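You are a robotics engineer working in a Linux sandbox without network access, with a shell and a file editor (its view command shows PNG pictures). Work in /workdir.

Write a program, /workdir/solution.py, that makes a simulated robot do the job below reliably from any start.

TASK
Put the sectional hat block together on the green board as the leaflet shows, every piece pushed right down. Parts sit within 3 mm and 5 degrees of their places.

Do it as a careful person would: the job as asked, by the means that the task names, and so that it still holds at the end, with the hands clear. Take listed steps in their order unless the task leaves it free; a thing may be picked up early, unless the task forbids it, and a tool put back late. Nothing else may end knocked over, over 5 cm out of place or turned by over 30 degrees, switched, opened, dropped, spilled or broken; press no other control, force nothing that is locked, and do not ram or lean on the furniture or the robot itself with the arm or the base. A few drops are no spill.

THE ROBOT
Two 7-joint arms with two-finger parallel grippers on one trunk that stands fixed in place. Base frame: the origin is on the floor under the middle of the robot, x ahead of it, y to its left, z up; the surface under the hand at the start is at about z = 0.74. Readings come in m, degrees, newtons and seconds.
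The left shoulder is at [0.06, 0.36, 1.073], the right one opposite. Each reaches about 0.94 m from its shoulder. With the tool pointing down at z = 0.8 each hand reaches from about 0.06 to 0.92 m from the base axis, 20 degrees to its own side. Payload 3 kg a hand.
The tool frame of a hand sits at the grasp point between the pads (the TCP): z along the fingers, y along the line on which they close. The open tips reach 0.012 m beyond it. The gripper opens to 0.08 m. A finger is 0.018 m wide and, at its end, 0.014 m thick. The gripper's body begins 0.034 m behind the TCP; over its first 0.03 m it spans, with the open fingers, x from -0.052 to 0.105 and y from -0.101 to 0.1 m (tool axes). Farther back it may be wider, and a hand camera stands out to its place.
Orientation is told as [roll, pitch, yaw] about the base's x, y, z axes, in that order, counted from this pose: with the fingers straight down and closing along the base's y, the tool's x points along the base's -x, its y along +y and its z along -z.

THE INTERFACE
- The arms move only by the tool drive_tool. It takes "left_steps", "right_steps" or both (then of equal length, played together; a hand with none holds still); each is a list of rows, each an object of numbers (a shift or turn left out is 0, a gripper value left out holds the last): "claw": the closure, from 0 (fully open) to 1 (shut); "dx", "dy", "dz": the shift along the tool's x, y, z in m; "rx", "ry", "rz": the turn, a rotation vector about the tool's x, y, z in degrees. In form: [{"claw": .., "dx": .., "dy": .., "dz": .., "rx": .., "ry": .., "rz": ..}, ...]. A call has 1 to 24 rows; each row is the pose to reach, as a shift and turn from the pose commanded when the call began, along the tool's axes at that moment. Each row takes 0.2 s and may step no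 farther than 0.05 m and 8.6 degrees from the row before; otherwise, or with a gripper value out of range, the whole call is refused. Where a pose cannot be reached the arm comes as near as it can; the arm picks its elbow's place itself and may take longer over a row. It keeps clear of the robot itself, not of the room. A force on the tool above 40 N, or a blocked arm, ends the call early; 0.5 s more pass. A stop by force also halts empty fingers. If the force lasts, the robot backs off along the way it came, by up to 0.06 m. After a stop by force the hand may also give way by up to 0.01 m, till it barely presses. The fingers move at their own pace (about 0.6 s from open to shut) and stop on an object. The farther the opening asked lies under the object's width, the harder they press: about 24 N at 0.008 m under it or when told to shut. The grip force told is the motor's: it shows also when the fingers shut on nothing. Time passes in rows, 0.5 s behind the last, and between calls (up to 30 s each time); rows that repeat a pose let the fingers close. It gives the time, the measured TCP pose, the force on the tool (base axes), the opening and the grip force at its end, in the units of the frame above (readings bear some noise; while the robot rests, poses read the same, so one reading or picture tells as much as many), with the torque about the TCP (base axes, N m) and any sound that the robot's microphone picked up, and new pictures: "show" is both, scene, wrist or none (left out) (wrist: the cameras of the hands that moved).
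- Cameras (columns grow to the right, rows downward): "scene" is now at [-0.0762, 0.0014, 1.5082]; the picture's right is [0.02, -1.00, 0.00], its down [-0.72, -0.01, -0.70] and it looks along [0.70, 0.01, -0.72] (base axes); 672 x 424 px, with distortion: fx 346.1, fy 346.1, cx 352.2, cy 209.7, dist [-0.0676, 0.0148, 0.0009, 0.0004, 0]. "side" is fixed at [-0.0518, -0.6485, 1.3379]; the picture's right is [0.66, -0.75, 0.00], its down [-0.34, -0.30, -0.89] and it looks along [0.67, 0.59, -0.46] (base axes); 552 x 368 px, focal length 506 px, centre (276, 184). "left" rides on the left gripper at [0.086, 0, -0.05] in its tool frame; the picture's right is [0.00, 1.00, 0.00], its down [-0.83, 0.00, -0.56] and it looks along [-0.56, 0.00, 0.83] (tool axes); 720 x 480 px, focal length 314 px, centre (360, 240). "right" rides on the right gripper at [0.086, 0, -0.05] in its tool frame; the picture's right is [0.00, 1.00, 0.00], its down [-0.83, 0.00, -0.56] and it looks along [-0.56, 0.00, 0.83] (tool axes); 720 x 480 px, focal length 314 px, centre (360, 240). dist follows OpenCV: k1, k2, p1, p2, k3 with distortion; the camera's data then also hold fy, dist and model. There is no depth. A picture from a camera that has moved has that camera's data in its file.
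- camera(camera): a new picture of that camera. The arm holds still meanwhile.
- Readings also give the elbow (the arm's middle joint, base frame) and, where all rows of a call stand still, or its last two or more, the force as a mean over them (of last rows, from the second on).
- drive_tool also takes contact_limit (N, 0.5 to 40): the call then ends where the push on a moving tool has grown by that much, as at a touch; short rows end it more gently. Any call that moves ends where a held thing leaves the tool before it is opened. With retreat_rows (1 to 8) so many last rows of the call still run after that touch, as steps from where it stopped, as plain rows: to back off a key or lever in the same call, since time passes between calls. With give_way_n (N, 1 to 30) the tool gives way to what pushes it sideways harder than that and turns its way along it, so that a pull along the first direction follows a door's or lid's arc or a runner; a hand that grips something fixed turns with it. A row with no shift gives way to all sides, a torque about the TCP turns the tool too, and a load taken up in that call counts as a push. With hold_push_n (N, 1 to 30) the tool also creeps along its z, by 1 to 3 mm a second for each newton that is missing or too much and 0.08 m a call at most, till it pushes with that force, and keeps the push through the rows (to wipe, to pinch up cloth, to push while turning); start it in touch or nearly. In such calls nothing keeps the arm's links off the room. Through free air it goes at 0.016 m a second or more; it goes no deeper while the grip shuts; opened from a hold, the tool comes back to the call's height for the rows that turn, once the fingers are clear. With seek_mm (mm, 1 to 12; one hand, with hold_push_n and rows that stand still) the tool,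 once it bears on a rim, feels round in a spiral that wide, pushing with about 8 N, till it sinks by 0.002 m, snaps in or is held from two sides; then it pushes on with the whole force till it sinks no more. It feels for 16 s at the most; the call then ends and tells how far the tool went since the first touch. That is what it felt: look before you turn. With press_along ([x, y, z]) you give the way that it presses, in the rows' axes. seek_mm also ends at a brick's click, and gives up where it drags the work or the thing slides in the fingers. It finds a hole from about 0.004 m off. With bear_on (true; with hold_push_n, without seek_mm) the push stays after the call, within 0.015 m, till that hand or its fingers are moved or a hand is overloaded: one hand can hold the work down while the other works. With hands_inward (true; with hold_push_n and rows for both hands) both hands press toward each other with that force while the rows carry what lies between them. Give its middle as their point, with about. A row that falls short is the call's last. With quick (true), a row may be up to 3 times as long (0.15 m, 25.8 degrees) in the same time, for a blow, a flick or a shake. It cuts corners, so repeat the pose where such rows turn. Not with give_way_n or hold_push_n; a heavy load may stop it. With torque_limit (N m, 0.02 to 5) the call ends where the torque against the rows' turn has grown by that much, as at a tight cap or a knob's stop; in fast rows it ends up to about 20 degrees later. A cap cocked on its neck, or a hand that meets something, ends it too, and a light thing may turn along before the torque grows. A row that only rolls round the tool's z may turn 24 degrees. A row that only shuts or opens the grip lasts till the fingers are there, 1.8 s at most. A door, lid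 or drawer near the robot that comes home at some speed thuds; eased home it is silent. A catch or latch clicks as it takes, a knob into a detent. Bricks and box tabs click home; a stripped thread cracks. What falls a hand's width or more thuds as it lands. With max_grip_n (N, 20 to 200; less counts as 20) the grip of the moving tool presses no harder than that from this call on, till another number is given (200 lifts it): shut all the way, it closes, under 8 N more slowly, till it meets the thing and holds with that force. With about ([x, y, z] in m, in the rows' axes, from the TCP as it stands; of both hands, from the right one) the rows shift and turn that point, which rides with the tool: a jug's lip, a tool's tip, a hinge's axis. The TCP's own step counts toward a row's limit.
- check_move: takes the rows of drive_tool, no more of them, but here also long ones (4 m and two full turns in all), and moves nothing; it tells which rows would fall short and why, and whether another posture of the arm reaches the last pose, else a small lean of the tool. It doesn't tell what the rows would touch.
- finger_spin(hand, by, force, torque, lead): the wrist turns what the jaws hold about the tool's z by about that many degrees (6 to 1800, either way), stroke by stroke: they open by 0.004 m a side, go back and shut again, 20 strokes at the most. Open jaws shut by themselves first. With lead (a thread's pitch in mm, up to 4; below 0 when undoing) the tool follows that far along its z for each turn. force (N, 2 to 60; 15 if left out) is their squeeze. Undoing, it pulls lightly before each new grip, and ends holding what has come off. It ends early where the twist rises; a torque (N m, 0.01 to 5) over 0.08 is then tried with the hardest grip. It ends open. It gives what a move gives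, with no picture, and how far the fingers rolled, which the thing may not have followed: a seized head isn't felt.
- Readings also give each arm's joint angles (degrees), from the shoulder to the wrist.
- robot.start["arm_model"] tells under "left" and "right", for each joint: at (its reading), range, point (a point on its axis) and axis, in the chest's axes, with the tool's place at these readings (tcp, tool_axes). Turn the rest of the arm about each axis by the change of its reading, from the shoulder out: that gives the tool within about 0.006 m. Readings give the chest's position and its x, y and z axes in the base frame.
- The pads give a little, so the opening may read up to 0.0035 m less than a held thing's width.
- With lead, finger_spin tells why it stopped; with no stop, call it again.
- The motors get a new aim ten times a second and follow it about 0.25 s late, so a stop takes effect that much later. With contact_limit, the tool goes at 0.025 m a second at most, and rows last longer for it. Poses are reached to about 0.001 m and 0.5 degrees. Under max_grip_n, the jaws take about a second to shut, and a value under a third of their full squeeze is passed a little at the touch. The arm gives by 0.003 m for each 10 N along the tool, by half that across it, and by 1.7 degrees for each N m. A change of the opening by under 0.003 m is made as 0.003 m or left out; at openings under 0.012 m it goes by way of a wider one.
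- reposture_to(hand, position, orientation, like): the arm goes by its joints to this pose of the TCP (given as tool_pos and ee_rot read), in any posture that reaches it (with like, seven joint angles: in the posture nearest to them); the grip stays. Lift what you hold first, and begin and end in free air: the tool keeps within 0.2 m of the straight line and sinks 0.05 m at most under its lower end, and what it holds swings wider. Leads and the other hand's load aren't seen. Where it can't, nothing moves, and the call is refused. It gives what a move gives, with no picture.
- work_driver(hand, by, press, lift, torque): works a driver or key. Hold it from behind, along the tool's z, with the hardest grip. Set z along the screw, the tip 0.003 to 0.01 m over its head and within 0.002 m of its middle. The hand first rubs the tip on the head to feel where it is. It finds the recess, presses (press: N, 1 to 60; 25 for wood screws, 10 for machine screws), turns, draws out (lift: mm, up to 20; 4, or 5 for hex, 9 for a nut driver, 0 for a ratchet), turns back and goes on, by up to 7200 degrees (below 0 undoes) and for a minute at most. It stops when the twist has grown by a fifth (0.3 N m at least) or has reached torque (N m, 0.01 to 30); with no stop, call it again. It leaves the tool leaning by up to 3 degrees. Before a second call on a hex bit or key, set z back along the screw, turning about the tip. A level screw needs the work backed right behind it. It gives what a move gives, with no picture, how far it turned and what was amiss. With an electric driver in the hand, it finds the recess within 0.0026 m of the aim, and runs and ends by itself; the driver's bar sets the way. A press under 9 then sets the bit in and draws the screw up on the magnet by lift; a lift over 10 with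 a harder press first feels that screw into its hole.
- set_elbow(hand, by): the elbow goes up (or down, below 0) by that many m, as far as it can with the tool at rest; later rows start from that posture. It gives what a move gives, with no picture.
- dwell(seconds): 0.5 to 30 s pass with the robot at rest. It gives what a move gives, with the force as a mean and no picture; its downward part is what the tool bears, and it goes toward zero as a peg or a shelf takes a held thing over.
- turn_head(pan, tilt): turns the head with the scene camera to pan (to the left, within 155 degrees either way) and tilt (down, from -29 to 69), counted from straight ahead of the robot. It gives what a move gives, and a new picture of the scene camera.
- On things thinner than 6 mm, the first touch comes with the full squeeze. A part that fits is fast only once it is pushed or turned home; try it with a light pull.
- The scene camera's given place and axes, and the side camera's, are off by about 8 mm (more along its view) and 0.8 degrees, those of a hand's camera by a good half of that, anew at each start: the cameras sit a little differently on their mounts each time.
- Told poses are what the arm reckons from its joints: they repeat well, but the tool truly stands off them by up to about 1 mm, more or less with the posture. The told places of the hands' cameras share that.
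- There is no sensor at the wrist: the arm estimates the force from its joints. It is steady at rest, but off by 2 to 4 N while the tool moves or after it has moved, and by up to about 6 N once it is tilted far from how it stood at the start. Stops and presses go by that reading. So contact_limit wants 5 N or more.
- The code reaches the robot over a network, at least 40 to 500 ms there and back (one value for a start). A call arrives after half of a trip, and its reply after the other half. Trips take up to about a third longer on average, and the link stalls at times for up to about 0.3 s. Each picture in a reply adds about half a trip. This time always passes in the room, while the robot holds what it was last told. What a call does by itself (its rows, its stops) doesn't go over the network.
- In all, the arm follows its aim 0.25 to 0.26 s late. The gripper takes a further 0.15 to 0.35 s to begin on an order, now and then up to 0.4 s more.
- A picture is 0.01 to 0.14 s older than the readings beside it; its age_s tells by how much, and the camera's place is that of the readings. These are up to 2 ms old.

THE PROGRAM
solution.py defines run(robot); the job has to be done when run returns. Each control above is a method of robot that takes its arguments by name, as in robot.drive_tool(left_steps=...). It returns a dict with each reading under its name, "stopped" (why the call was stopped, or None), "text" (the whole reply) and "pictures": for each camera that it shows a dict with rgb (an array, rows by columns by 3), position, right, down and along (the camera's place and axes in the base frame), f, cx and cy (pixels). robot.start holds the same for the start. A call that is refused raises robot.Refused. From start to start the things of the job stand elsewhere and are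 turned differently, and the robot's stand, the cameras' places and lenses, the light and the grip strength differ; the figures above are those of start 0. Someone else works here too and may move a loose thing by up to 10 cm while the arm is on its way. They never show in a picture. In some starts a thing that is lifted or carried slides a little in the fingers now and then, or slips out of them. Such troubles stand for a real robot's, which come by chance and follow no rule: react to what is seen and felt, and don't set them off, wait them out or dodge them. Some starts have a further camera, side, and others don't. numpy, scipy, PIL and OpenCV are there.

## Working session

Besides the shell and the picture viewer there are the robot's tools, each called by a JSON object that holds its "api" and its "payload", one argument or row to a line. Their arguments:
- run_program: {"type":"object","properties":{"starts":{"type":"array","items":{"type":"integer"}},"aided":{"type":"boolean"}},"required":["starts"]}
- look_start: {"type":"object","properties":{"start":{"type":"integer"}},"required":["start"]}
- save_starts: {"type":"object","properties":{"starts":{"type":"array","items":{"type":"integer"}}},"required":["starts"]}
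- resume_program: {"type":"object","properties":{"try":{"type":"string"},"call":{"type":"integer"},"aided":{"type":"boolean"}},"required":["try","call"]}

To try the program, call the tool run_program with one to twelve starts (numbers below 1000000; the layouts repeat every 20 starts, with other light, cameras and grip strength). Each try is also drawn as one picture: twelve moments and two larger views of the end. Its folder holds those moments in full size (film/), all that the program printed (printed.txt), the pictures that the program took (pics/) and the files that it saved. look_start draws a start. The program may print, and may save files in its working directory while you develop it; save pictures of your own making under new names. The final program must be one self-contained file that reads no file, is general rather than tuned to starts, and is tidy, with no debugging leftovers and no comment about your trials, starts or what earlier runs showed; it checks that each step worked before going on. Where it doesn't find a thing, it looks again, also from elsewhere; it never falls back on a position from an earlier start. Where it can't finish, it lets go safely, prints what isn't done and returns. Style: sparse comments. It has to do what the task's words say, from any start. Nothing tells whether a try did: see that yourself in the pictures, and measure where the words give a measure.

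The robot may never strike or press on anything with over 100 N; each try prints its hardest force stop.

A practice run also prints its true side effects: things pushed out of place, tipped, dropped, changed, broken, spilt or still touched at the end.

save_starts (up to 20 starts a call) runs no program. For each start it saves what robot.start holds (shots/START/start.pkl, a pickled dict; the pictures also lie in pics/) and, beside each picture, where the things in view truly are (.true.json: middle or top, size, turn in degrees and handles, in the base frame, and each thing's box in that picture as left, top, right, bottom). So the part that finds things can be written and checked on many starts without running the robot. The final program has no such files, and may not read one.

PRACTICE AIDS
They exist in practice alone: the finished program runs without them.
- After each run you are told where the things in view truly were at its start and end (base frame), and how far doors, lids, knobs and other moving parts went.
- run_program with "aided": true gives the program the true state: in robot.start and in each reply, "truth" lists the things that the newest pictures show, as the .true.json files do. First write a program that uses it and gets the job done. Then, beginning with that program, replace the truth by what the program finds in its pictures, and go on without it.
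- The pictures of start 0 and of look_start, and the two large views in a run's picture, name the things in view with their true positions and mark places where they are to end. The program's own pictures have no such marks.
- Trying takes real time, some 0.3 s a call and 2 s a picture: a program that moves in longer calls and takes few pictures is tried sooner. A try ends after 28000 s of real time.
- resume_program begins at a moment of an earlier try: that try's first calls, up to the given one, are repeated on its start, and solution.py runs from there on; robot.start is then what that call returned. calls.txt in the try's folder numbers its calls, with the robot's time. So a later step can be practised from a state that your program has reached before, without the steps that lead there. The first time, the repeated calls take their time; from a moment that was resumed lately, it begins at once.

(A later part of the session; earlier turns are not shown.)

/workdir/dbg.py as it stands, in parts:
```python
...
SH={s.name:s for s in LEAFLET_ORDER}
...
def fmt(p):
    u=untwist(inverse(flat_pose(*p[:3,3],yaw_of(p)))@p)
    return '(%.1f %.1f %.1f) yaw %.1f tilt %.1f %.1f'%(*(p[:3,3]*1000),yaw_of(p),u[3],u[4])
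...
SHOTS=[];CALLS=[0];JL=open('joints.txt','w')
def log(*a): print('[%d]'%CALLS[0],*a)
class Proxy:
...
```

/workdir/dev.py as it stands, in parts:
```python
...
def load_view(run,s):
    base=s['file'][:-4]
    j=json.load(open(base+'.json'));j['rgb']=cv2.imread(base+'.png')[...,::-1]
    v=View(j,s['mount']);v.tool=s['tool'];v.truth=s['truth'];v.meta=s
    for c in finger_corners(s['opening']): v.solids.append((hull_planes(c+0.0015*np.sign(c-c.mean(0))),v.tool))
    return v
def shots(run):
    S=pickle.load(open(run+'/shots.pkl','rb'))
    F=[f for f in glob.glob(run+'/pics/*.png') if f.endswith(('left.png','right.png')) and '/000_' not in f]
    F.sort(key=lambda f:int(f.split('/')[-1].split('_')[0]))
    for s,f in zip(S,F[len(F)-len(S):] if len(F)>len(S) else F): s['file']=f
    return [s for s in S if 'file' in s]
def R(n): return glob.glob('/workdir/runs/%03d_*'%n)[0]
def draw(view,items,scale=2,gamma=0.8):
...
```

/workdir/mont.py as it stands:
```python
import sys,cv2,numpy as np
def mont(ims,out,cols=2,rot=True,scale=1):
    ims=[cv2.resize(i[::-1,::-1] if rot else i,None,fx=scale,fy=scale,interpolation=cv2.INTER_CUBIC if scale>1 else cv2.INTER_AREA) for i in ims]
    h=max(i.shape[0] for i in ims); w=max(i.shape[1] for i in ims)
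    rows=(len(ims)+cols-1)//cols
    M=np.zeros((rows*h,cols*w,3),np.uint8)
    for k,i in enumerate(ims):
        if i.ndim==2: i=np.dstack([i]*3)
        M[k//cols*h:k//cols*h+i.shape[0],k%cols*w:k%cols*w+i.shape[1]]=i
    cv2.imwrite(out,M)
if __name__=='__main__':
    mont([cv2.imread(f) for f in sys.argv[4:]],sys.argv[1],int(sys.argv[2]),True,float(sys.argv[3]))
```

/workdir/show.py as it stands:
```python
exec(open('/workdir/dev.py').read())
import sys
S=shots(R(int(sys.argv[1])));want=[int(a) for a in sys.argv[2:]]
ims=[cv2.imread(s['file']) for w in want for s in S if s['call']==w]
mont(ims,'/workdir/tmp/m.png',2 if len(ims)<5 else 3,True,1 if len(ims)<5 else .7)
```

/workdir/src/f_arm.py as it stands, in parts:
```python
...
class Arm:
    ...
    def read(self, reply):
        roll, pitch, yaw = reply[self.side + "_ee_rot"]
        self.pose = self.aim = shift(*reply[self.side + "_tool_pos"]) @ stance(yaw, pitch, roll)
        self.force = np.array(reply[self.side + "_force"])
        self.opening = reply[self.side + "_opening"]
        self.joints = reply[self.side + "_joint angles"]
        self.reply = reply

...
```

{"api": "run_program", "payload": {
  "starts": [1,2,3,4,5,6],
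  "aided": true
}}

```text
start 1: the program ran to its end; ended at 554 s after 313 calls; force stops 0; side effects: none; picture: runs/014_start1/film.png
truly, at the start (base frame, m): long brim piece middle [0.59, 0.17, 0.752], turned 0.0 degrees; short brim piece middle [0.59, 0.25, 0.752], turned 90.0 degrees; crown end piece middle [0.543, -0.234, 0.777], turned -88.0 degrees; crown side piece middle [0.66, -0.253, 0.777], turned 83.0 degrees; sizing slip middle [0.521, -0.413, 0.782], turned -87.0 degrees; long brim piece middle [0.574, 0.333, 0.752], turned 1.0 degrees; short brim piece middle [0.621, 0.436, 0.752], turned 86.0 degrees; crown end piece middle [0.52, -0.329, 0.777], turned -104.0 degrees; crown side piece middle [0.62, -0.514, 0.777], turned 73.0 degrees; sizing slip middle [0.522, -0.449, 0.782], turned -87.0 degrees; crown wedge middle [0.655, -0.348, 0.777], turned -108.0 degrees; slip holder middle [0.522, -0.43, 0.751], turned -87.0 degrees; leaflet middle [0.832, 0.18, 0.873], turned -89.0 degrees
truly, at the end (base frame, m): long brim piece middle [0.506, -0.03, 0.77], turned 90.0 degrees; short brim piece middle [0.592, -0.127, 0.77], turned -90.0 degrees; crown end piece middle [0.592, 0.029, 0.795], turned 90.0 degrees; crown side piece middle [0.545, -0.03, 0.795], turned 90.0 degrees; sizing slip middle [0.594, -0.004, 0.795], turned 90.0 degrees; long brim piece middle [0.678, -0.03, 0.77], turned -90.0 degrees; short brim piece middle [0.591, 0.067, 0.77], turned 90.0 degrees; crown end piece middle [0.592, -0.089, 0.795], turned -90.0 degrees; crown side piece middle [0.639, -0.029, 0.795], turned -90.0 degrees; sizing slip middle [0.593, -0.056, 0.795], turned -90.0 degrees; crown wedge middle [0.593, -0.03, 0.795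], turned -90.0 degrees; yellow felt flower middle [0.505, 0.53, 0.746], turned -67.0 degrees; slip holder middle [0.522, -0.431, 0.751], turned -87.0 degrees; red felt flower middle [0.505, 0.615, 0.746], turned -90.0 degrees; blue felt flower middle [0.59, 0.53, 0.746], turned -21.0 degrees; pink felt flower middle [0.59, 0.615, 0.746], turned -44.0 degrees
 [-1.9, -1.3, 7.0] open 0.0 t 369
[211]   truth [0.2, 0.2, 0.0, 0.0, 0.0, 0.3] 0
[211] == crown side piece seat 0 right cost 0.8 G [2.0, 0.0, 53.0] yaw 90 pitch 6 from (620.0 -514.0 740.0) yaw 163.0 t
[214]    short: right hand out of reach, approached as far as the arm can: row 1
[217]   pre [-0.5, -0.9, 0.3, 0.0, -0.0, -0.4] 0.95
[222]   shut [-0.8, 0.2, -0.2, 0.1, 0.2, -0.2] 0.96 0.0518
[227]   held [-0.4, 0.3, -0.1, 0.2, 0.3, -0.0] 0.56 0.0518
[227]   board [0.3, 0.4, -0.1, -0.1, 0.1, 0.0] 0.59
[229]   down early 0.0 [-0.4, 0.1, 0.0, 0.2, 0.1, -0.1] F [-0.9, -0.7, 1.0] open 51.4 t 408
[234]   press [0 0] 0.3 F [-2.6, -1.3, 7.1] open 0.0 t 418
[237]   truth [0.3, 0.3, 0.0, 0.0, 0.0, 0.3] 0
[237] == crown wedge seat 0 right cost 2.2 G [0.0, 0.0, 77.0] yaw 0 pitch 0 from (655.0 -348.0 740.0) yaw -18.0 t
[241]   pre [0.7, -0.4, -1.0, -0.0, -0.0, 0.1] 0.84
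[246]   shut [0.1, 0.4, -0.1, -0.0, 0.2, -0.2] 0.93 0.0451
[249]   held [0.1, 0.0, -0.0, -0.1, -0.1, 0.5] 0.86 0.0451
[249]   board [0.1, 0.2, -1.7, -0.0, -0.1, 0.1] 0.73
[251]   down early 12.4 [0.0, -0.2, 12.5, -0.0, -0.3, -0.1] F [0.5, 0.5, -0.6] open 45.1 t 446
[256]   press [0 0] 0.2 F [-1.0, -2.7, 7.1] open 0.0 t 454
[259]   truth [0.6, 0.0, 0.0, 0.0, 0.0, 0.3] 0
[259] == sizing slip seat 90 right cost 2.4 G [0.0, 0.0, 76.0] yaw 90 pitch 0 from (521.0 -413.0 745.0) yaw -87.0 t
[263]   pre [-0.6, 0.3, -0.1, -0.0, 0.0, -0.8] 0.96
[268]   shut [0.3, 0.1, -0.1, -0.1, -0.2, -0.2] 0.95 0.0052
[272]   held [-0.1, 0.5, -0.9, 0.6, 0.1, -0.2] 0.96 0.0052
[272]   board [0.3, 0.1, -0.1, -0.0, 0.1, 0.1] 0.63
[276]   down early 10.6 [0.7, 0.3, 10.5, -0.1, -0.1, -0.1] F [0.9, 0.6, 0.8] open 5.2 t 491
[281]   press [0 0] 0.4 F [-2.9, -2.3, 5.5] open 0.0 t 498
[284]   truth [-0.5, -1.4, 0.0, 0.0, 0.0, 0.3] 0
[284] == sizing slip seat -90 right cost 2.4 G [0.0, 0.0, 76.0] yaw 90 pitch 0 from (522.0 -449.0 745.0) yaw -87.0 t
[289]   pre [-0.4, 0.9, -0.1, 0.0, 0.0, -0.8] 0.96
[294]   shut [0.0, -0.1, -0.1, -0.0, 0.1, -0.4] 0.94 0.0052
[297]   held [0.0, 0.4, -0.5, 0.1, -0.0, -0.1] 0.96 0.0052
[297]   board [0.2, 0.6, -0.4, 0.2, -0.1, 0.2] 0.71
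[301]   down early 11.3 [-1.0, 0.3, 11.4, 0.2, 0.2, 0.1] F [-0.6, 1.0, 0.4] open 5.2 t 535
[306]   press [0 0] 0.2 F [-0.7, -1.6, 7.2] open 0.0 t 542
[309]   truth [-0.5, 0.7, 0.0, 0.0, 0.0, 0.3] 0
[311]    short: right hand out of reach, approached as far as the arm can: row 1
[313]    short: right hand out of reach, approached as far as the arm can: row 1
[313] cpu 20.42063005

start 2: the program ran to its end; ended at 191 s after 122 calls; force stops 0; side effects: hb short1 is still touched; picture: runs/014_start2/film.png
truly, at the start (base frame, m): long brim piece middle [0.632, 0.058, 0.752], turned 0.0 degrees; short brim piece middle [0.685, 0.138, 0.752], turned 90.0 degrees; crown end piece middle [0.559, -0.337, 0.777], turned -91.0 degrees; crown side piece middle [0.695, -0.323, 0.777], turned -86.0 degrees; sizing slip middle [0.594, -0.535, 0.782], turned -111.0 degrees; long brim piece middle [0.643, 0.232, 0.752], turned 2.0 degrees; short brim piece middle [0.613, 0.324, 0.752], turned 84.0 degrees; crown end piece middle [0.584, -0.433, 0.777], turned -77.0 degrees; crown side piece middle [0.717, -0.595, 0.777], turned -153.0 degrees; sizing slip middle [0.582, -0.569, 0.782], turned -111.0 degrees; crown wedge middle [0.702, -0.425, 0.777], turned -100.0 degrees; leaflet middle [0.883, 0.085, 0.873], turned -90.0 degrees
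truly, at the end (base frame, m): long brim piece middle [0.727, -0.13, 0.77], turned -90.0 degrees; short brim piece middle [0.685, 0.138, 0.752], turned 90.0 degrees; crown end piece middle [0.559, -0.337, 0.777], turned -91.0 degrees; crown side piece middle [0.695, -0.323, 0.777], turned -86.0 degrees; sizing slip middle [0.594, -0.535, 0.782], turned -111.0 degrees; long brim piece middle [0.557, -0.13, 0.77], turned 90.0 degrees; short brim piece middle [0.644, -0.033, 0.836], turned 89.0 degrees; crown end piece middle [0.584, -0.433, 0.777], turned -77.0 degrees; crown side piece middle [0.717, -0.595, 0.777], turned -153.0 degrees; sizing slip middle [0.582, -0.569, 0.782], turned -111.0 degrees; crown wedge middle [0.702, -0.425, 0.777], turned -100.0 degrees; leaflet middle [0.883, 0.085, 0.873], turned -90.0 degrees; slip holder middle [0.588, -0.552, 0.751], turned -111.0 degrees; post holder middle [1.045, 0.095, 0.755], turned 90.0 degrees; grooved post middle [1.045, 0.14, 0.816], turned 0.0 degrees; gilt press button middle [0.72, 0.405, 0.747], turned -90.0 degrees
.0 [-0.6, -0.7, -0.5, -0.3, 0.1, 0.2] F [0.4, 3.0, 0.0] open 40.8 t 103
[64]   press [0 0] 0.3 F [-2.8, 3.2, 5.7] open 0.0 t 111
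[67]   truth [-1.0, -1.4, 0.2, 0.0, 0.0, -0.6] 0
[67] == long brim piece seat 0 left cost 4.3 G [3.0, 44.0, 19.0] yaw -70 pitch -24 from (632.0 58.0 740.0) yaw 90.0 tilt
[69]    short: left hand out of reach, approached as far as the arm can: row 1
[72]   pre [0.0, -0.1, -0.1, 0.0, 0.0, 0.2] 0.67
[77]   shut [2.2, -1.8, -0.2, -0.2, -0.1, 0.7] 0.73 0.0397
[80]    short: left hand out of reach, approached as far as the arm can: row 1
[82]   held [-2.8, 0.3, 2.1, -2.2, -0.2, -2.4] 0.62 0.0397
[82]   board [0.4, -0.3, 1.0, 0.0, 0.1, 0.0] 0.75
[84]   held [0.5, 0.0, 0.8, -1.1, -0.5, 0.1] 0.63 0.0397
[84]   board [0.3, -0.6, 1.1, -0.0, 0.1, -0.1] 0.79
[86]   down early 0.0 [-1.3, 0.1, 0.0, -0.2, 0.2, -0.3] F [-4.1, 2.1, 0.1] open 40.0 t 140
[92]   press [ 30 -18] 0.3 F [-0.4, 0.0, 5.6] open 0.0 t 150
[95]   truth [-0.3, -0.4, 0.2, 0.0, 0.0, 0.4] 0
[95] == short brim piece seat 90 left cost 0.9 G [12.0, 9.0, 22.0] yaw -83 pitch 6 from (613.0 324.0 740.0) yaw 84.0 til
[99]   pre [0.5, -0.7, -0.5, 0.0, -0.0, 1.0] 0.75
[104]   shut [0.6, 0.1, 0.0, -0.1, -0.4, 0.6] 0.69 0.04
[107]   held [0.2, 0.2, -0.1, 0.3, -0.5, 0.2] 0.74 0.04
[107]   board [2.2, 0.8, 0.4, 0.0, 0.3, -0.2] 0.69
[109]   held [-0.2, 1.3, -0.3, 0.5, 0.5, 0.6] 0.66 0.04
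[109]   board [2.0, 0.7, -0.1, 0.1, 0.2, 0.1] 0.67
[111]    stop: stopped in row 7 (left hand): the force on the tool changed by as much as was asked; the commanded pose now lies on the row's line, as far along as th
[111]   down early 0.0 [-0.2, -0.7, 20.2, -0.2, 0.5, 0.1] F [-1.8, -0.1, -0.2] open 40.0 t 180
[113]   held [-0.1, -1.7, 1.2, -1.4, 0.3, -0.5] 0.76 0.04
[113]   board [1.8, 0.5, -0.0, -0.0, 0.2, -0.0] 0.69
[115]    stop: stopped in row 7 (left hand): the force on the tool changed by as much as was asked; the commanded pose now lies on the row's line, as far along as th
[115]   down early 0.0 [-0.5, 0.7, 19.2, 0.0, 0.3, -0.4] F [-2.1, -1.6, -0.6] open 40.2 t 184
[117]   held [-0.5, 0.1, -0.2, -1.7, 1.6, 0.3] 0.64 0.0402
[117]   board [2.1, 0.6, 0.2, 0.0, 0.2, 0.0] 0.64
[119]    stop: stopped in row 7 (left hand): the force on the tool changed by as much as was asked; the commanded pose now lies on the row's line, as far along as th
[119]   down early 0.0 [-0.5, -0.0, 19.2, -0.2, 0.2, 0.1] F [-0.9, -0.5, -0.9] open 40.2 t 188
[120] TROUBLE the short brim piece did not go down
[122] cpu 16.451817112

start 3: the program ran to its end; ended at 518 s after 320 calls; force stops 0; side effects: none; picture: runs/014_start3/film.png
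truly, at the start (base frame, m): long brim piece middle [0.69, 0.22, 0.752], turned 0.0 degrees; short brim piece middle [0.69, 0.3, 0.752], turned 90.0 degrees; crown end piece middle [0.6, -0.159, 0.777], turned 129.0 degrees; crown side piece middle [0.75, -0.198, 0.777], turned -85.0 degrees; sizing slip middle [0.52, -0.385, 0.782], turned -67.0 degrees; long brim piece middle [0.69, 0.38, 0.752], turned 0.0 degrees; short brim piece middle [0.673, 0.469, 0.752], turned 94.0 degrees; crown end piece middle [0.621, -0.289, 0.777], turned -80.0 degrees; crown side piece middle [0.755, -0.279, 0.777], turned 30.0 degrees; sizing slip middle [0.534, -0.418, 0.782], turned -67.0 degrees; crown wedge middle [0.766, -0.42, 0.777], turned 93.0 degrees; slip holder middle [0.527, -0.401, 0.751], turned -67.0 degrees; leaflet middle [0.925, 0.208, 0.873], turned -85.0 degrees
truly, at the end (base frame, m): long brim piece middle [0.606, 0.02, 0.77], turned 90.0 degrees; short brim piece middle [0.692, -0.077, 0.77], turned -90.0 degrees; crown end piece middle [0.692, 0.079, 0.795], turned 90.0 degrees; crown side piece middle [0.739, 0.02, 0.795], turned -90.0 degrees; sizing slip middle [0.691, 0.046, 0.795], turned 90.0 degrees; long brim piece middle [0.777, 0.02, 0.77], turned -90.0 degrees; short brim piece middle [0.692, 0.117, 0.77], turned 89.0 degrees; crown end piece middle [0.692, -0.039, 0.795], turned -90.0 degrees; crown side piece middle [0.645, 0.02, 0.795], turned 90.0 degrees; sizing slip middle [0.692, -0.006, 0.795], turned -90.0 degrees; crown wedge middle [0.693, 0.02, 0.795], turned -90.0 degrees; slip holder middle [0.527, -0.401, 0.751], turned -67.0 degrees; yellow felt flower middle [0.605, 0.58, 0.746], turned -67.0 degrees; red felt flower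 middle [0.605, 0.665, 0.746], turned -90.0 degrees; blue felt flower middle [0.69, 0.58, 0.746], turned -21.0 degrees
truly, parts that move: iron heat dial turns from 0 (shut) to 270 (open) degrees: 0 at the start, 0 to 0 on the way, 0 at the end
d [0.6, 0.0, -0.5, -0.1, -0.2, -0.2] 0.6
[213]   down early 0.0 [0.1, -0.2, 0.6, -0.1, -0.0, 0.2] F [-0.8, -2.7, 3.1] open 51.5 t 340
[218]   press [0 0] 0.2 F [1.6, -0.8, 5.2] open 0.0 t 349
[221]   truth [1.0, -0.6, -0.0, 0.0, 0.0, -0.3] 0
[221] == crown side piece seat 0 right cost 0.1 G [2.0, -0.0, 53.0] yaw 90 pitch -6 from (750.0 -198.0 740.0) yaw 5.0 til
[225]   pre [-0.2, -1.0, 0.1, 0.1, -0.0, 0.8] 0.93
[230]   shut [0.3, 0.3, -0.2, -0.1, -0.2, 0.4] 0.9 0.0515
[234]   held [-0.6, 0.3, 0.4, 0.6, 0.4, 1.2] 0.51 0.0515
[234]   board [-0.4, -0.1, -0.5, -0.2, 0.2, 0.3] 0.75
[236]   down early 0.0 [-0.0, 0.3, 1.5, 0.2, -0.1, -0.1] F [-0.5, -2.4, 4.5] open 51.5 t 375
[241]   press [0 0] 0.3 F [-1.2, -1.6, 5.4] open 0.0 t 384
[244]   truth [0.5, 0.1, -0.0, 0.0, 0.0, -1.3] 0
[244] == crown wedge seat 0 right cost 2.2 G [0.0, 0.0, 77.0] yaw 180 pitch 0 from (766.0 -420.0 740.0) yaw -177.0 
[248]   pre [-1.0, 0.3, -1.1, -0.0, 0.0, 0.5] 0.88
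[253]   shut [-0.7, 1.0, 0.1, -0.1, 0.4, 0.0] 0.91 0.045
[257]    short: right hand out of reach, approached as far as the arm can: row 1
[258]   held [-0.1, -0.0, 0.0, -0.0, 0.2, 0.1] 0.82 0.045
[258]   board [-0.1, -0.1, -1.4, 0.1, 0.0, 0.1] 0.65
[260]   down early 12.5 [0.2, 0.2, 12.8, -0.1, -0.2, -0.1] F [-0.2, 0.2, -1.0] open 45.0 t 416
[265]   press [0 0] 0.2 F [-0.3, 0.2, 5.2] open 0.0 t 424
[268]   truth [0.7, -0.6, -0.0, 0.0, 0.0, -0.3] 0
[268] == sizing slip seat 90 right cost 2.4 G [0.0, 0.0, 76.0] yaw 90 pitch 0 from (520.0 -385.0 745.0) yaw -67.0 t
[273]   pre [0.4, -0.0, -0.0, 0.0, 0.0, 0.2] 0.95
[278]   shut [0.1, 0.2, -0.1, 0.1, 0.7, 0.2] 0.91 0.005
[282]   held [0.5, 1.2, -0.9, 0.5, -0.3, 0.1] 0.96 0.005
[282]   board [0.0, -0.2, -1.1, -0.0, 0.1, 0.1] 0.64
[286]   down early 12.3 [0.4, -0.0, 12.2, -0.2, 0.0, 0.1] F [0.2, 1.5, 0.6] open 5.0 t 461
[291]   press [0 0] 0.3 F [-0.5, -2.2, 6.0] open 0.0 t 468
[294]   truth [-0.1, 1.2, -0.0, 0.0, 0.0, -0.3] 0
[294] == sizing slip seat -90 right cost 2.5 G [-0.0, -1.0, 77.0] yaw 90 pitch -6 from (534.0 -418.0 745.0) yaw -67.0 t
[299]   pre [0.5, 0.4, -0.3, -0.0, -0.0, 0.1] 0.9
[304]   shut [0.1, 0.1, -0.1, 0.3, 0.4, 0.1] 0.91 0.005
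[307]   held [0.4, 1.1, -0.7, 0.2, -0.3, 0.1] 0.95 0.005
[307]   board [-0.2, -0.0, -0.4, 0.2, -0.1, 0.1] 0.72
[311]   down early 11.7 [0.1, -0.3, 11.3, -0.3, -0.1, -0.1] F [1.7, 0.1, -1.4] open 5.0 t 502
[316]   press [0 0] 0.4 F [-1.9, -0.6, 4.8] open 0.0 t 509
[319]   truth [-0.9, -0.4, -0.0, 0.0, 0.0, -0.3] 0
[320] cpu 21.499872043

start 4: the program ran to its end; ended at 289 s after 174 calls; force stops 0; side effects: hb end1 is still touched; picture: runs/014_start4/film.png
truly, at the start (base frame, m): long brim piece middle [0.609, 0.163, 0.752], turned 0.0 degrees; short brim piece middle [0.59, 0.25, 0.752], turned 90.0 degrees; crown end piece middle [0.515, -0.246, 0.777], turned -92.0 degrees; crown side piece middle [0.662, -0.228, 0.777], turned -105.0 degrees; sizing slip middle [0.542, -0.437, 0.782], turned -114.0 degrees; long brim piece middle [0.586, 0.342, 0.752], turned 2.0 degrees; short brim piece middle [0.621, 0.431, 0.752], turned 87.0 degrees; crown end piece middle [0.524, -0.329, 0.777], turned -96.0 degrees; crown side piece middle [0.671, -0.445, 0.777], turned -91.0 degrees; sizing slip middle [0.527, -0.47, 0.782], turned -114.0 degrees; crown wedge middle [0.662, -0.365, 0.777], turned 16.0 degrees; slip holder middle [0.534, -0.454, 0.751], turned -114.0 degrees; leaflet middle [0.835, 0.17, 0.873], turned -86.0 degrees; leaflet middle [0.826, -0.32, 0.873], turned 90.0 degrees
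truly, at the end (base frame, m): long brim piece middle [0.507, -0.03, 0.77], turned 89.0 degrees; short brim piece middle [0.593, -0.127, 0.77], turned -90.0 degrees; crown end piece middle [0.515, -0.246, 0.777], turned -92.0 degrees; crown side piece middle [0.662, -0.228, 0.777], turned -105.0 degrees; sizing slip middle [0.542, -0.437, 0.782], turned -114.0 degrees; long brim piece middle [0.677, -0.029, 0.77], turned -90.0 degrees; short brim piece middle [0.592, 0.067, 0.77], turned 90.0 degrees; crown end piece middle [0.593, -0.087, 0.859], turned -90.0 degrees; crown side piece middle [0.671, -0.445, 0.777], turned -91.0 degrees; sizing slip middle [0.527, -0.47, 0.782], turned -114.0 degrees; crown wedge middle [0.662, -0.365, 0.777], turned 16.0 degrees; yellow felt flower middle [0.505, 0.53, 0.746], turned -67.0 degrees; red felt flower middle [0.505, 0.615, 0.746], turned -90.0 degrees; leaflet middle [0.826, -0.32, 0.873], turned 90.0 degrees; leaflet middle [0.835, 0.17, 0.873], turned -86.0 degrees; blue felt flower middle [0.59, 0.53, 0.746], turned -21.0 degrees
.7, -0.0, 0.0, -0.1] 0.82
[123]   shut [1.5, -0.3, 0.1, 0.1, -0.0, 0.4] 0.77 0.0399
[127]    short: left hand out of reach, approached as far as the arm can: row 1
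[128]   held [0.0, 0.6, -0.9, -1.8, 0.3, 1.2] 0.78 0.0394
[128]   board [0.5, -0.3, 0.7, -0.0, -0.3, -0.1] 0.72
[130]    stop: stopped in row 7 (left hand): the force on the tool changed by as much as was asked; the commanded pose now lies on the row's line, as far along as th
[130]   down early 0.0 [0.6, 0.4, 19.5, 0.1, -0.0, 0.3] F [-0.5, 1.2, -1.9] open 39.6 t 223
[132]   held [-0.4, 0.5, 0.8, 1.4, 1.1, -0.0] 0.77 0.0396
[132]   board [0.6, -0.5, 0.4, -0.0, -0.3, -0.3] 0.7
[134]   down early 0.0 [0.6, 0.0, -0.5, 0.0, -0.3, 0.1] F [-0.6, -3.1, -2.3] open 39.6 t 228
[139]   press [0 0] 0.6 F [-2.2, 2.9, 5.9] open 0.0 t 236
[142]   truth [-0.5, 0.9, 0.2, 0.0, 0.0, 0.2] 0
[142] == crown end piece seat -90 right cost 1.1 G [0.0, 0.0, 63.0] yaw 90 pitch 6 from (524.0 -329.0 740.0) yaw -96.0 t
[148]   pre [0.5, -1.1, 0.6, 0.0, -0.0, -0.1] 0.95
[153]   shut [0.3, -0.1, -0.5, 0.2, -0.1, -0.1] 0.94 0.0579
[157]   held [0.3, -0.1, -0.3, -0.0, -0.3, -0.2] 0.92 0.0579
[157]   board [0.4, 0.6, -1.5, -0.2, -0.1, 0.2] 0.65
[159]    stop: stopped in row 12 (right hand): the force on the tool changed by as much as was asked; the commanded pose now lies on the row's line, as far along as 
[159]   down early 0.0 [1.1, -0.2, 13.4, -0.0, -0.1, -0.2] F [1.0, -4.1, -2.9] open 57.9 t 272
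[161]   held [-0.1, -0.1, 0.0, -0.2, 0.1, 0.1] 0.91 0.0579
[161]   board [0.6, 1.0, -1.3, -0.2, -0.1, 0.3] 0.65
[163]   held [0.1, -0.0, 0.0, 0.0, -0.1, -0.0] 0.92 0.0579
[163]   board [0.5, 0.7, -1.7, -0.2, -0.1, 0.2] 0.64
[165]    stop: stopped in row 12 (right hand): the force on the tool changed by as much as was asked; the commanded pose now lies on the row's line, as far along as 
[165]   down early 0.0 [0.8, -0.1, 13.9, 0.0, -0.5, 0.1] F [-0.7, -3.6, -4.0] open 57.9 t 278
[167]   held [-0.1, -0.2, -0.0, -0.2, 0.1, 0.1] 0.92 0.0579
[167]   board [0.8, 0.9, -1.5, -0.2, -0.1, 0.2] 0.64
[169]   held [0.1, -0.0, 0.0, 0.1, -0.1, -0.1] 0.93 0.0579
[169]   board [0.4, 0.8, -1.3, -0.2, -0.1, 0.2] 0.64
[171]    stop: stopped in row 13 (right hand): the force on the tool changed by as much as was asked; the commanded pose now lies on the row's line, as far along as 
[171]   down early 0.0 [0.7, -0.1, 13.0, 0.1, -0.1, -0.2] F [-0.4, -2.9, -4.5] open 57.9 t 286
[172] TROUBLE the crown end piece did not go down
[174] cpu 12.588792603999998

start 5: the program ran to its end; ended at 283 s after 169 calls; force stops 0; side effects: hb short0 is still touched; picture: runs/014_start5/film.png
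truly, at the start (base frame, m): long brim piece middle [0.612, 0.115, 0.752], turned 0.0 degrees; short brim piece middle [0.59, 0.2, 0.752], turned 90.0 degrees; crown end piece middle [0.523, -0.281, 0.777], turned -105.0 degrees; crown side piece middle [0.681, -0.281, 0.777], turned -89.0 degrees; sizing slip middle [0.528, -0.509, 0.782], turned -104.0 degrees; long brim piece middle [0.59, 0.28, 0.752], turned 0.0 degrees; short brim piece middle [0.518, 0.371, 0.752], turned 90.0 degrees; crown end piece middle [0.54, -0.395, 0.777], turned -87.0 degrees; crown side piece middle [0.677, -0.476, 0.777], turned -76.0 degrees; sizing slip middle [0.52, -0.544, 0.782], turned -104.0 degrees; crown wedge middle [0.672, -0.378, 0.777], turned -178.0 degrees; slip holder middle [0.524, -0.526, 0.751], turned -104.0 degrees; leaflet middle [0.831, 0.107, 0.873], turned -89.0 degrees; leaflet middle [0.826, -0.37, 0.873], turned 90.0 degrees
truly, at the end (base frame, m): long brim piece middle [0.507, -0.08, 0.77], turned 90.0 degrees; short brim piece middle [0.593, -0.179, 0.834], turned -90.0 degrees; crown end piece middle [0.523, -0.281, 0.777], turned -105.0 degrees; crown side piece middle [0.681, -0.281, 0.777], turned -89.0 degrees; sizing slip middle [0.528, -0.509, 0.782], turned -104.0 degrees; long brim piece middle [0.687, -0.078, 0.785], turned -76.0 degrees; short brim piece middle [0.518, 0.371, 0.752], turned 90.0 degrees; crown end piece middle [0.54, -0.395, 0.777], turned -87.0 degrees; crown side piece middle [0.677, -0.476, 0.777], turned -76.0 degrees; sizing slip middle [0.52, -0.544, 0.782], turned -104.0 degrees; crown wedge middle [0.672, -0.378, 0.777], turned -178.0 degrees; leaflet middle [0.826, -0.37, 0.873], turned 90.0 degrees;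 slip holder middle [0.524, -0.526, 0.751], turned -104.0 degrees; leaflet middle [0.831, 0.107, 0.873], turned -89.0 degrees
s the arm can: row 1
[120]   held [-3.6, 2.9, 0.7, -0.5, -1.7, -2.7] 0.46 0.0409
[120]   board [-0.1, -0.2, -0.1, 0.2, -0.1, 0.1] 0.87
[122]   held [-1.4, -1.2, 0.7, -0.3, 0.4, -2.3] 0.45 0.0409
[122]   board [-0.2, -0.1, 0.1, 0.2, -0.1, 0.1] 0.87
[124]   down early 17.3 [-0.1, 0.0, 20.9, -0.2, -0.1, -0.2] F [-3.4, 0.1, 6.4] open 40.9 t 218
[126]   held [0.9, 0.4, 0.4, -0.8, 0.5, 0.9] 0.49 0.0409
[126]   board [0.0, -0.1, -0.1, 0.2, -0.0, 0.0] 0.87
[128]   down early 16.2 [-0.0, 0.1, 20.4, -0.1, 0.4, 0.2] F [-6.0, 2.9, 13.5] open 40.9 t 221
[130]   held [0.6, -0.1, 0.7, -1.3, 0.5, 0.6] 0.45 0.0409
[130]   board [-0.1, -0.1, 0.1, 0.2, -0.1, 0.0] 0.87
[132]   down early 10.7 [-0.8, 0.5, 7.1, 0.0, -0.1, 0.1] F [-6.8, 2.6, 8.2] open 40.9 t 225
[138]    stop: stopped in row 6 (left hand): the force on the tool changed by as much as was asked; the commanded pose now lies on the row's line, as far along as th
[138]   press [30  0] 17.9 F [-0.3, 0.8, 3.2] open 0.0 t 235
[139]   push 17.2 F [-3.3, 5.2, 24.3] open 0.0 t 238
[143]   truth [2.2, 2.3, 1.0, 0.0, 0.0, 5.2] 9
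[143] == short brim piece seat -90 left cost 2.2 G [12.0, -10.0, 25.0] yaw -97 pitch 0 from (590.0 200.0 740.0) yaw 90.0 til
[147]   pre [-0.6, -0.7, -0.6, 0.0, -0.0, -0.0] 0.76
[152]   shut [0.1, -0.2, -0.1, 0.0, 0.1, 1.0] 0.79 0.0397
[156]   held [-0.0, -0.1, 0.0, -0.1, -0.3, 0.1] 0.8 0.0397
[156]   board [0.5, 0.8, -0.3, -0.0, -0.2, -0.2] 0.68
[158]    stop: stopped in row 8 (left hand): the force on the tool changed by as much as was asked; the commanded pose now lies on the row's line, as far along as th
[158]   down early 1.9 [-0.5, -0.2, 18.2, 0.1, 0.2, 0.1] F [-2.1, 1.6, -0.9] open 39.7 t 271
[160]   held [0.0, 0.0, 0.0, 0.1, 0.1, 0.1] 0.81 0.0397
[160]   board [0.6, 0.6, -0.0, -0.0, -0.2, -0.2] 0.67
[162]    stop: stopped in row 8 (left hand): the force on the tool changed by as much as was asked; the commanded pose now lies on the row's line, as far along as th
[162]   down early 1.3 [-0.5, -0.2, 18.4, 0.2, 0.1, 0.0] F [-2.0, 0.4, -0.5] open 39.7 t 275
[164]   held [-0.0, 0.0, 0.0, 0.1, -0.0, -0.0] 0.81 0.0397
[164]   board [0.6, 0.6, -0.2, -0.0, -0.2, -0.2] 0.69
[166]    stop: stopped in row 8 (left hand): the force on the tool changed by as much as was asked; the commanded pose now lies on the row's line, as far along as th
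[166]   down early 1.4 [-0.2, 0.2, 18.8, -0.1, 0.1, 0.0] F [-1.4, -0.2, 0.6] open 39.7 t 280
[167] TROUBLE the short brim piece did not go down
[169] cpu 23.936668177

start 6: the program ran to its end; ended at 637 s after 398 calls; force stops 0; side effects: none; picture: runs/014_start6/film.png
truly, at the start (base frame, m): long brim piece middle [0.64, 0.27, 0.752], turned 0.0 degrees; short brim piece middle [0.64, 0.35, 0.752], turned 90.0 degrees; crown end piece middle [0.61, -0.143, 0.777], turned -94.0 degrees; crown side piece middle [0.732, -0.151, 0.777], turned -39.0 degrees; sizing slip middle [0.566, -0.324, 0.782], turned -95.0 degrees; long brim piece middle [0.651, 0.465, 0.752], turned 10.0 degrees; short brim piece middle [0.449, 0.44, 0.752], turned -94.0 degrees; crown end piece middle [0.5, -0.237, 0.777], turned -77.0 degrees; crown side piece middle [0.642, -0.263, 0.777], turned -100.0 degrees; sizing slip middle [0.563, -0.359, 0.782], turned -95.0 degrees; crown wedge middle [0.618, -0.427, 0.777], turned -172.0 degrees; slip holder middle [0.565, -0.342, 0.751], turned -95.0 degrees; leaflet middle [0.881, 0.278, 0.873], turned -86.0 degrees; leaflet middle [0.876, -0.22, 0.873], turned 90.0 degrees
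truly, at the end (base frame, m): long brim piece middle [0.728, 0.07, 0.77], turned -90.0 degrees; short brim piece middle [0.642, -0.027, 0.77], turned -90.0 degrees; crown end piece middle [0.642, 0.13, 0.795], turned 90.0 degrees; crown side piece middle [0.595, 0.07, 0.795], turned 89.0 degrees; sizing slip middle [0.641, 0.097, 0.795], turned 90.0 degrees; long brim piece middle [0.557, 0.07, 0.77], turned 90.0 degrees; short brim piece middle [0.642, 0.167, 0.77], turned 90.0 degrees; crown end piece middle [0.642, 0.011, 0.795], turned -90.0 degrees; crown side piece middle [0.689, 0.071, 0.795], turned -90.0 degrees; sizing slip middle [0.645, 0.043, 0.808], turned -90.0 degrees; crown wedge middle [0.643, 0.071, 0.796], turned -90.0 degrees; slip holder middle [0.565, -0.342, 0.751], turned -95.0 degrees; yellow felt flower middle [0.555, 0.63, 0.746], turned -67.0 degrees; red felt flower middle [0.555, 0.715, 0.746], turned -90.0 degrees; blue felt flower middle [0.64, 0.63, 0.746], turned -21.0 degrees
truly, parts that move: iron heat dial turns from 0 (shut) to 270 (open) degrees: 0 at the start, 0 to 0 on the way, 0 at the end
 -0.9, -0.6, -0.0, 0.0, 0.2] 0.66
[337]   down early 12.1 [-0.2, -0.6, 12.4, 0.0, -0.1, 0.0] F [1.3, 0.3, 1.9] open 5.1 t 547
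[342]   press [0 0] 1.3 F [0.2, -1.1, 8.3] open 0.0 t 554
[345]   truth [-0.6, 1.1, 0.1, 0.0, 0.0, 0.5] 0
[345] == sizing slip seat -90 right cost 2.4 G [0.0, 0.0, 76.0] yaw 90 pitch 0 from (563.0 -359.0 745.0) yaw -95.0 t
[350]   pre [-0.2, -0.3, -0.2, -0.0, 0.0, -0.6] 0.95
[355]   shut [-0.3, 0.1, 0.0, -0.1, -1.0, -0.0] 0.81 0.0052
[358]   held [0.3, -0.5, 3.9, 1.0, 0.0, 0.1] 0.81 0.0052
[358]   board [0.8, 0.7, -0.2, 0.1, -0.1, 0.0] 0.69
[360]   held [0.7, -4.4, -0.8, -3.7, -0.6, 0.2] 0.7 0.0052
[360]   board [0.9, 0.6, -0.3, 0.1, -0.1, -0.1] 0.69
[362]   held [0.4, 0.3, 0.8, 0.8, -0.3, -0.0] 0.66 0.0052
[362]   board [0.3, 0.2, -0.4, 0.2, -0.1, -0.1] 0.71
[365]    stop: stopped in row 9 (right hand): the force on the tool changed by as much as was asked; the commanded pose now lies on the row's line, as far along as t
[365]   down early 17.2 [1.1, 1.3, 76.9, 0.1, -20.2, -0.1] F [0.1, 0.8, 0.3] open 5.2 t 586
[367]   held [-1.3, 1.6, 1.2, 0.2, 1.3, -0.6] 0.81 0.0052
[367]   board [0.5, 1.0, 0.4, 0.2, -0.1, 0.0] 0.64
[369]   held [1.4, -0.4, 3.0, 1.4, -0.7, -0.2] 0.67 0.0052
[369]   board [1.2, -0.2, -0.1, 0.1, -0.1, -0.0] 0.65
[371]   held [-1.0, 0.2, 0.3, 0.1, 0.5, 0.5] 0.65 0.0052
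[371]   board [0.5, 0.9, 0.2, 0.2, -0.0, 0.0] 0.66
[375]    stop: stopped in row 5 (right hand): the force on the tool changed by as much as was asked; the commanded pose now lies on the row's line, as far along as t
[375]   down early 20.6 [0.1, -2.6, 20.7, 0.8, -0.2, -0.1] F [-1.7, -0.1, 2.7] open 5.2 t 600
[377]   held [0.5, -2.9, -6.3, -3.2, -0.8, 0.3] 0.69 0.0051
[377]   board [0.6, 0.6, -0.2, 0.1, -0.1, 0.1] 0.66
[379]   held [-0.6, -8.7, -4.0, -7.1, 0.0, 1.0] 0.63 0.0051
[379]   board [0.2, 0.5, 0.5, 0.2, -0.1, -0.1] 0.66
[381]   held [0.3, 1.1, -0.9, 0.9, -0.3, -0.1] 0.78 0.0051
[381]   board [-0.1, 0.8, 0.4, 0.1, 0.1, -0.0] 0.67
[385]   down early 9.9 [-0.5, -0.8, 12.7, 0.0, 0.1, -0.0] F [-2.0, -1.6, 6.3] open 5.3 t 615
[390]    stop: stopped in row 6 (right hand): the force on the tool changed by as much as was asked; the commanded pose now lies on the row's line, as far along as t
[390]   press [0 0] 15.1 F [0.0, 0.7, 2.7] open 0.0 t 623
[391]   push 14.8 F [-7.1, -1.6, 25.6] open 0.0 t 626
[395]   truth [0.6, 3.3, 0.1, 0.0, 0.0, 0.5] 10
[397]    short: right hand out of reach, approached as far as the arm can: row 1
[398] cpu 43.218465735
```

```bash
cd /workdir; python - <<'E'
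s=open('dbg.py').read()
s=s.replace("def log(*a): print('[%d]'%CALLS[0],*a)","LOG=open('log.txt','w')\ndef log(*a): print('[%d]'%CALLS[0],*a,file=LOG,flush=True)")
open('dbg.py','w').write(s)
s=open('dev.py').read()
s=s.replace("def R(n): return glob.glob('/workdir/runs/%03d_*'%n)[0]","def R(n,st='*'): return glob.glob('/workdir/runs/%03d_start%s'%(n,st))[0]\ndef log(*a): print(*a)")
open('dev.py','w').write(s)
open('show.py','w').write('''exec(open('/workdir/dev.py').read())
import sys
# show.py RUN START call... (prefix o for overlays, e.g. o120)
S=shots(R(int(sys.argv[1]),sys.argv[2]));ims=[]
for a in sys.argv[3:]:
    for s in S:
        if s['call']==int(a.lstrip('o')):
            v=load_view(0,s);it=[]
            if a[0]=='o':
                if s['load']: it.append((SH[s['load'][0]],v.tool@s['load'][1]))
                else: it+=[(SH[a],b) for a,b,c in s['pieces']]
            ims.append(draw(v,it,1.25 if len(sys.argv)<8 else .85))
            if v.truth and s['load']:
                p=v.tool@s['load'][1];print(a,fmt(p),[(t['centre'],t['yaw'],t['tilt'],t['foot_top_z']) for t in v.truth if t['name']==s['load'][0] and np.linalg.norm(np.array(t['centre'])-p[:3,3])<.1])
mont(ims,'/workdir/tmp/m.png',2 if len(ims)<5 else 3,True,1)
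''')
E
head -60 runs/014_start2/printed.txt | cut -c1-150 | head -14; python show.py 14 2 o82 o107 o113 o117
```

```text
[14] left [0.8, 0.6, -5.7, -0.0, 0.2, 0.2] (641.7 -130.5 757.8) yaw 0.6 tilt 0.0 0.0 0.9990995
[24]    short: left hand out of reach, approached as far as the arm can: row 1
[30]    short: right hand out of reach, approached as far as the arm can: row 1
[33]    short: right hand out of reach, approached as far as the arm can: row 1
[34] right [-0.8, 4.3, -7.1, 0.0, 0.3, 0.1] (642.4 -130.1 757.7) yaw -0.0 tilt 0.0 0.0 0.9996433
[42] == long brim piece seat 180 left cost 0.0 G [11.0, 0.0, 16.0] yaw 90 pitch 0 from (643.0 232.0 740.0) yaw 92.0 til
[48]   pre [-0.1, 0.5, -0.6, 0.0, 0.0, 0.2] 0.78
[53]   shut [0.3, 0.1, 0.1, -0.3, 0.1, -0.3] 0.78 0.0408
[57]   held [-0.0, -0.2, 0.3, -0.4, -0.0, -0.6] 0.8 0.0408
[57]   board [0.5, 0.7, 0.3, 0.0, -0.0, 0.0] 0.93
[59]   down early 0.0 [-0.6, -0.7, -0.5, -0.3, 0.1, 0.2] F [0.4, 3.0, 0.0] open 40.8 t 103
[64]   press [0 0] 0.3 F [-2.8, 3.2, 5.7] open 0.0 t 111
[67]   truth [-1.0, -1.4, 0.2, 0.0, 0.0, -0.6] 0
[67] == long brim piece seat 0 left cost 4.3 G [3.0, 44.0, 19.0] yaw -70 pitch -24 from (632.0 58.0 740.0) yaw 90.0 tilt
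o82 (727.7 -130.8 769.9) yaw 0.6 tilt -0.2 -0.5 [([0.727, -0.129, 0.784], -90.0, 2, [0.768, 0.8])]
o107 (641.1 -32.9 792.2) yaw 90.7 tilt 0.0 0.4 [([0.64, -0.033, 0.805], 89.0, 1, [0.792, 0.817])]
o113 (642.8 -32.1 792.0) yaw 90.9 tilt 0.3 -0.2 [([0.644, -0.033, 0.806], 89.0, 2, [0.791, 0.82])]
o117 (642.8 -32.3 792.0) yaw 90.2 tilt 0.1 -0.2 [([0.642, -0.033, 0.805], 88.0, 3, [0.789, 0.822])]
```

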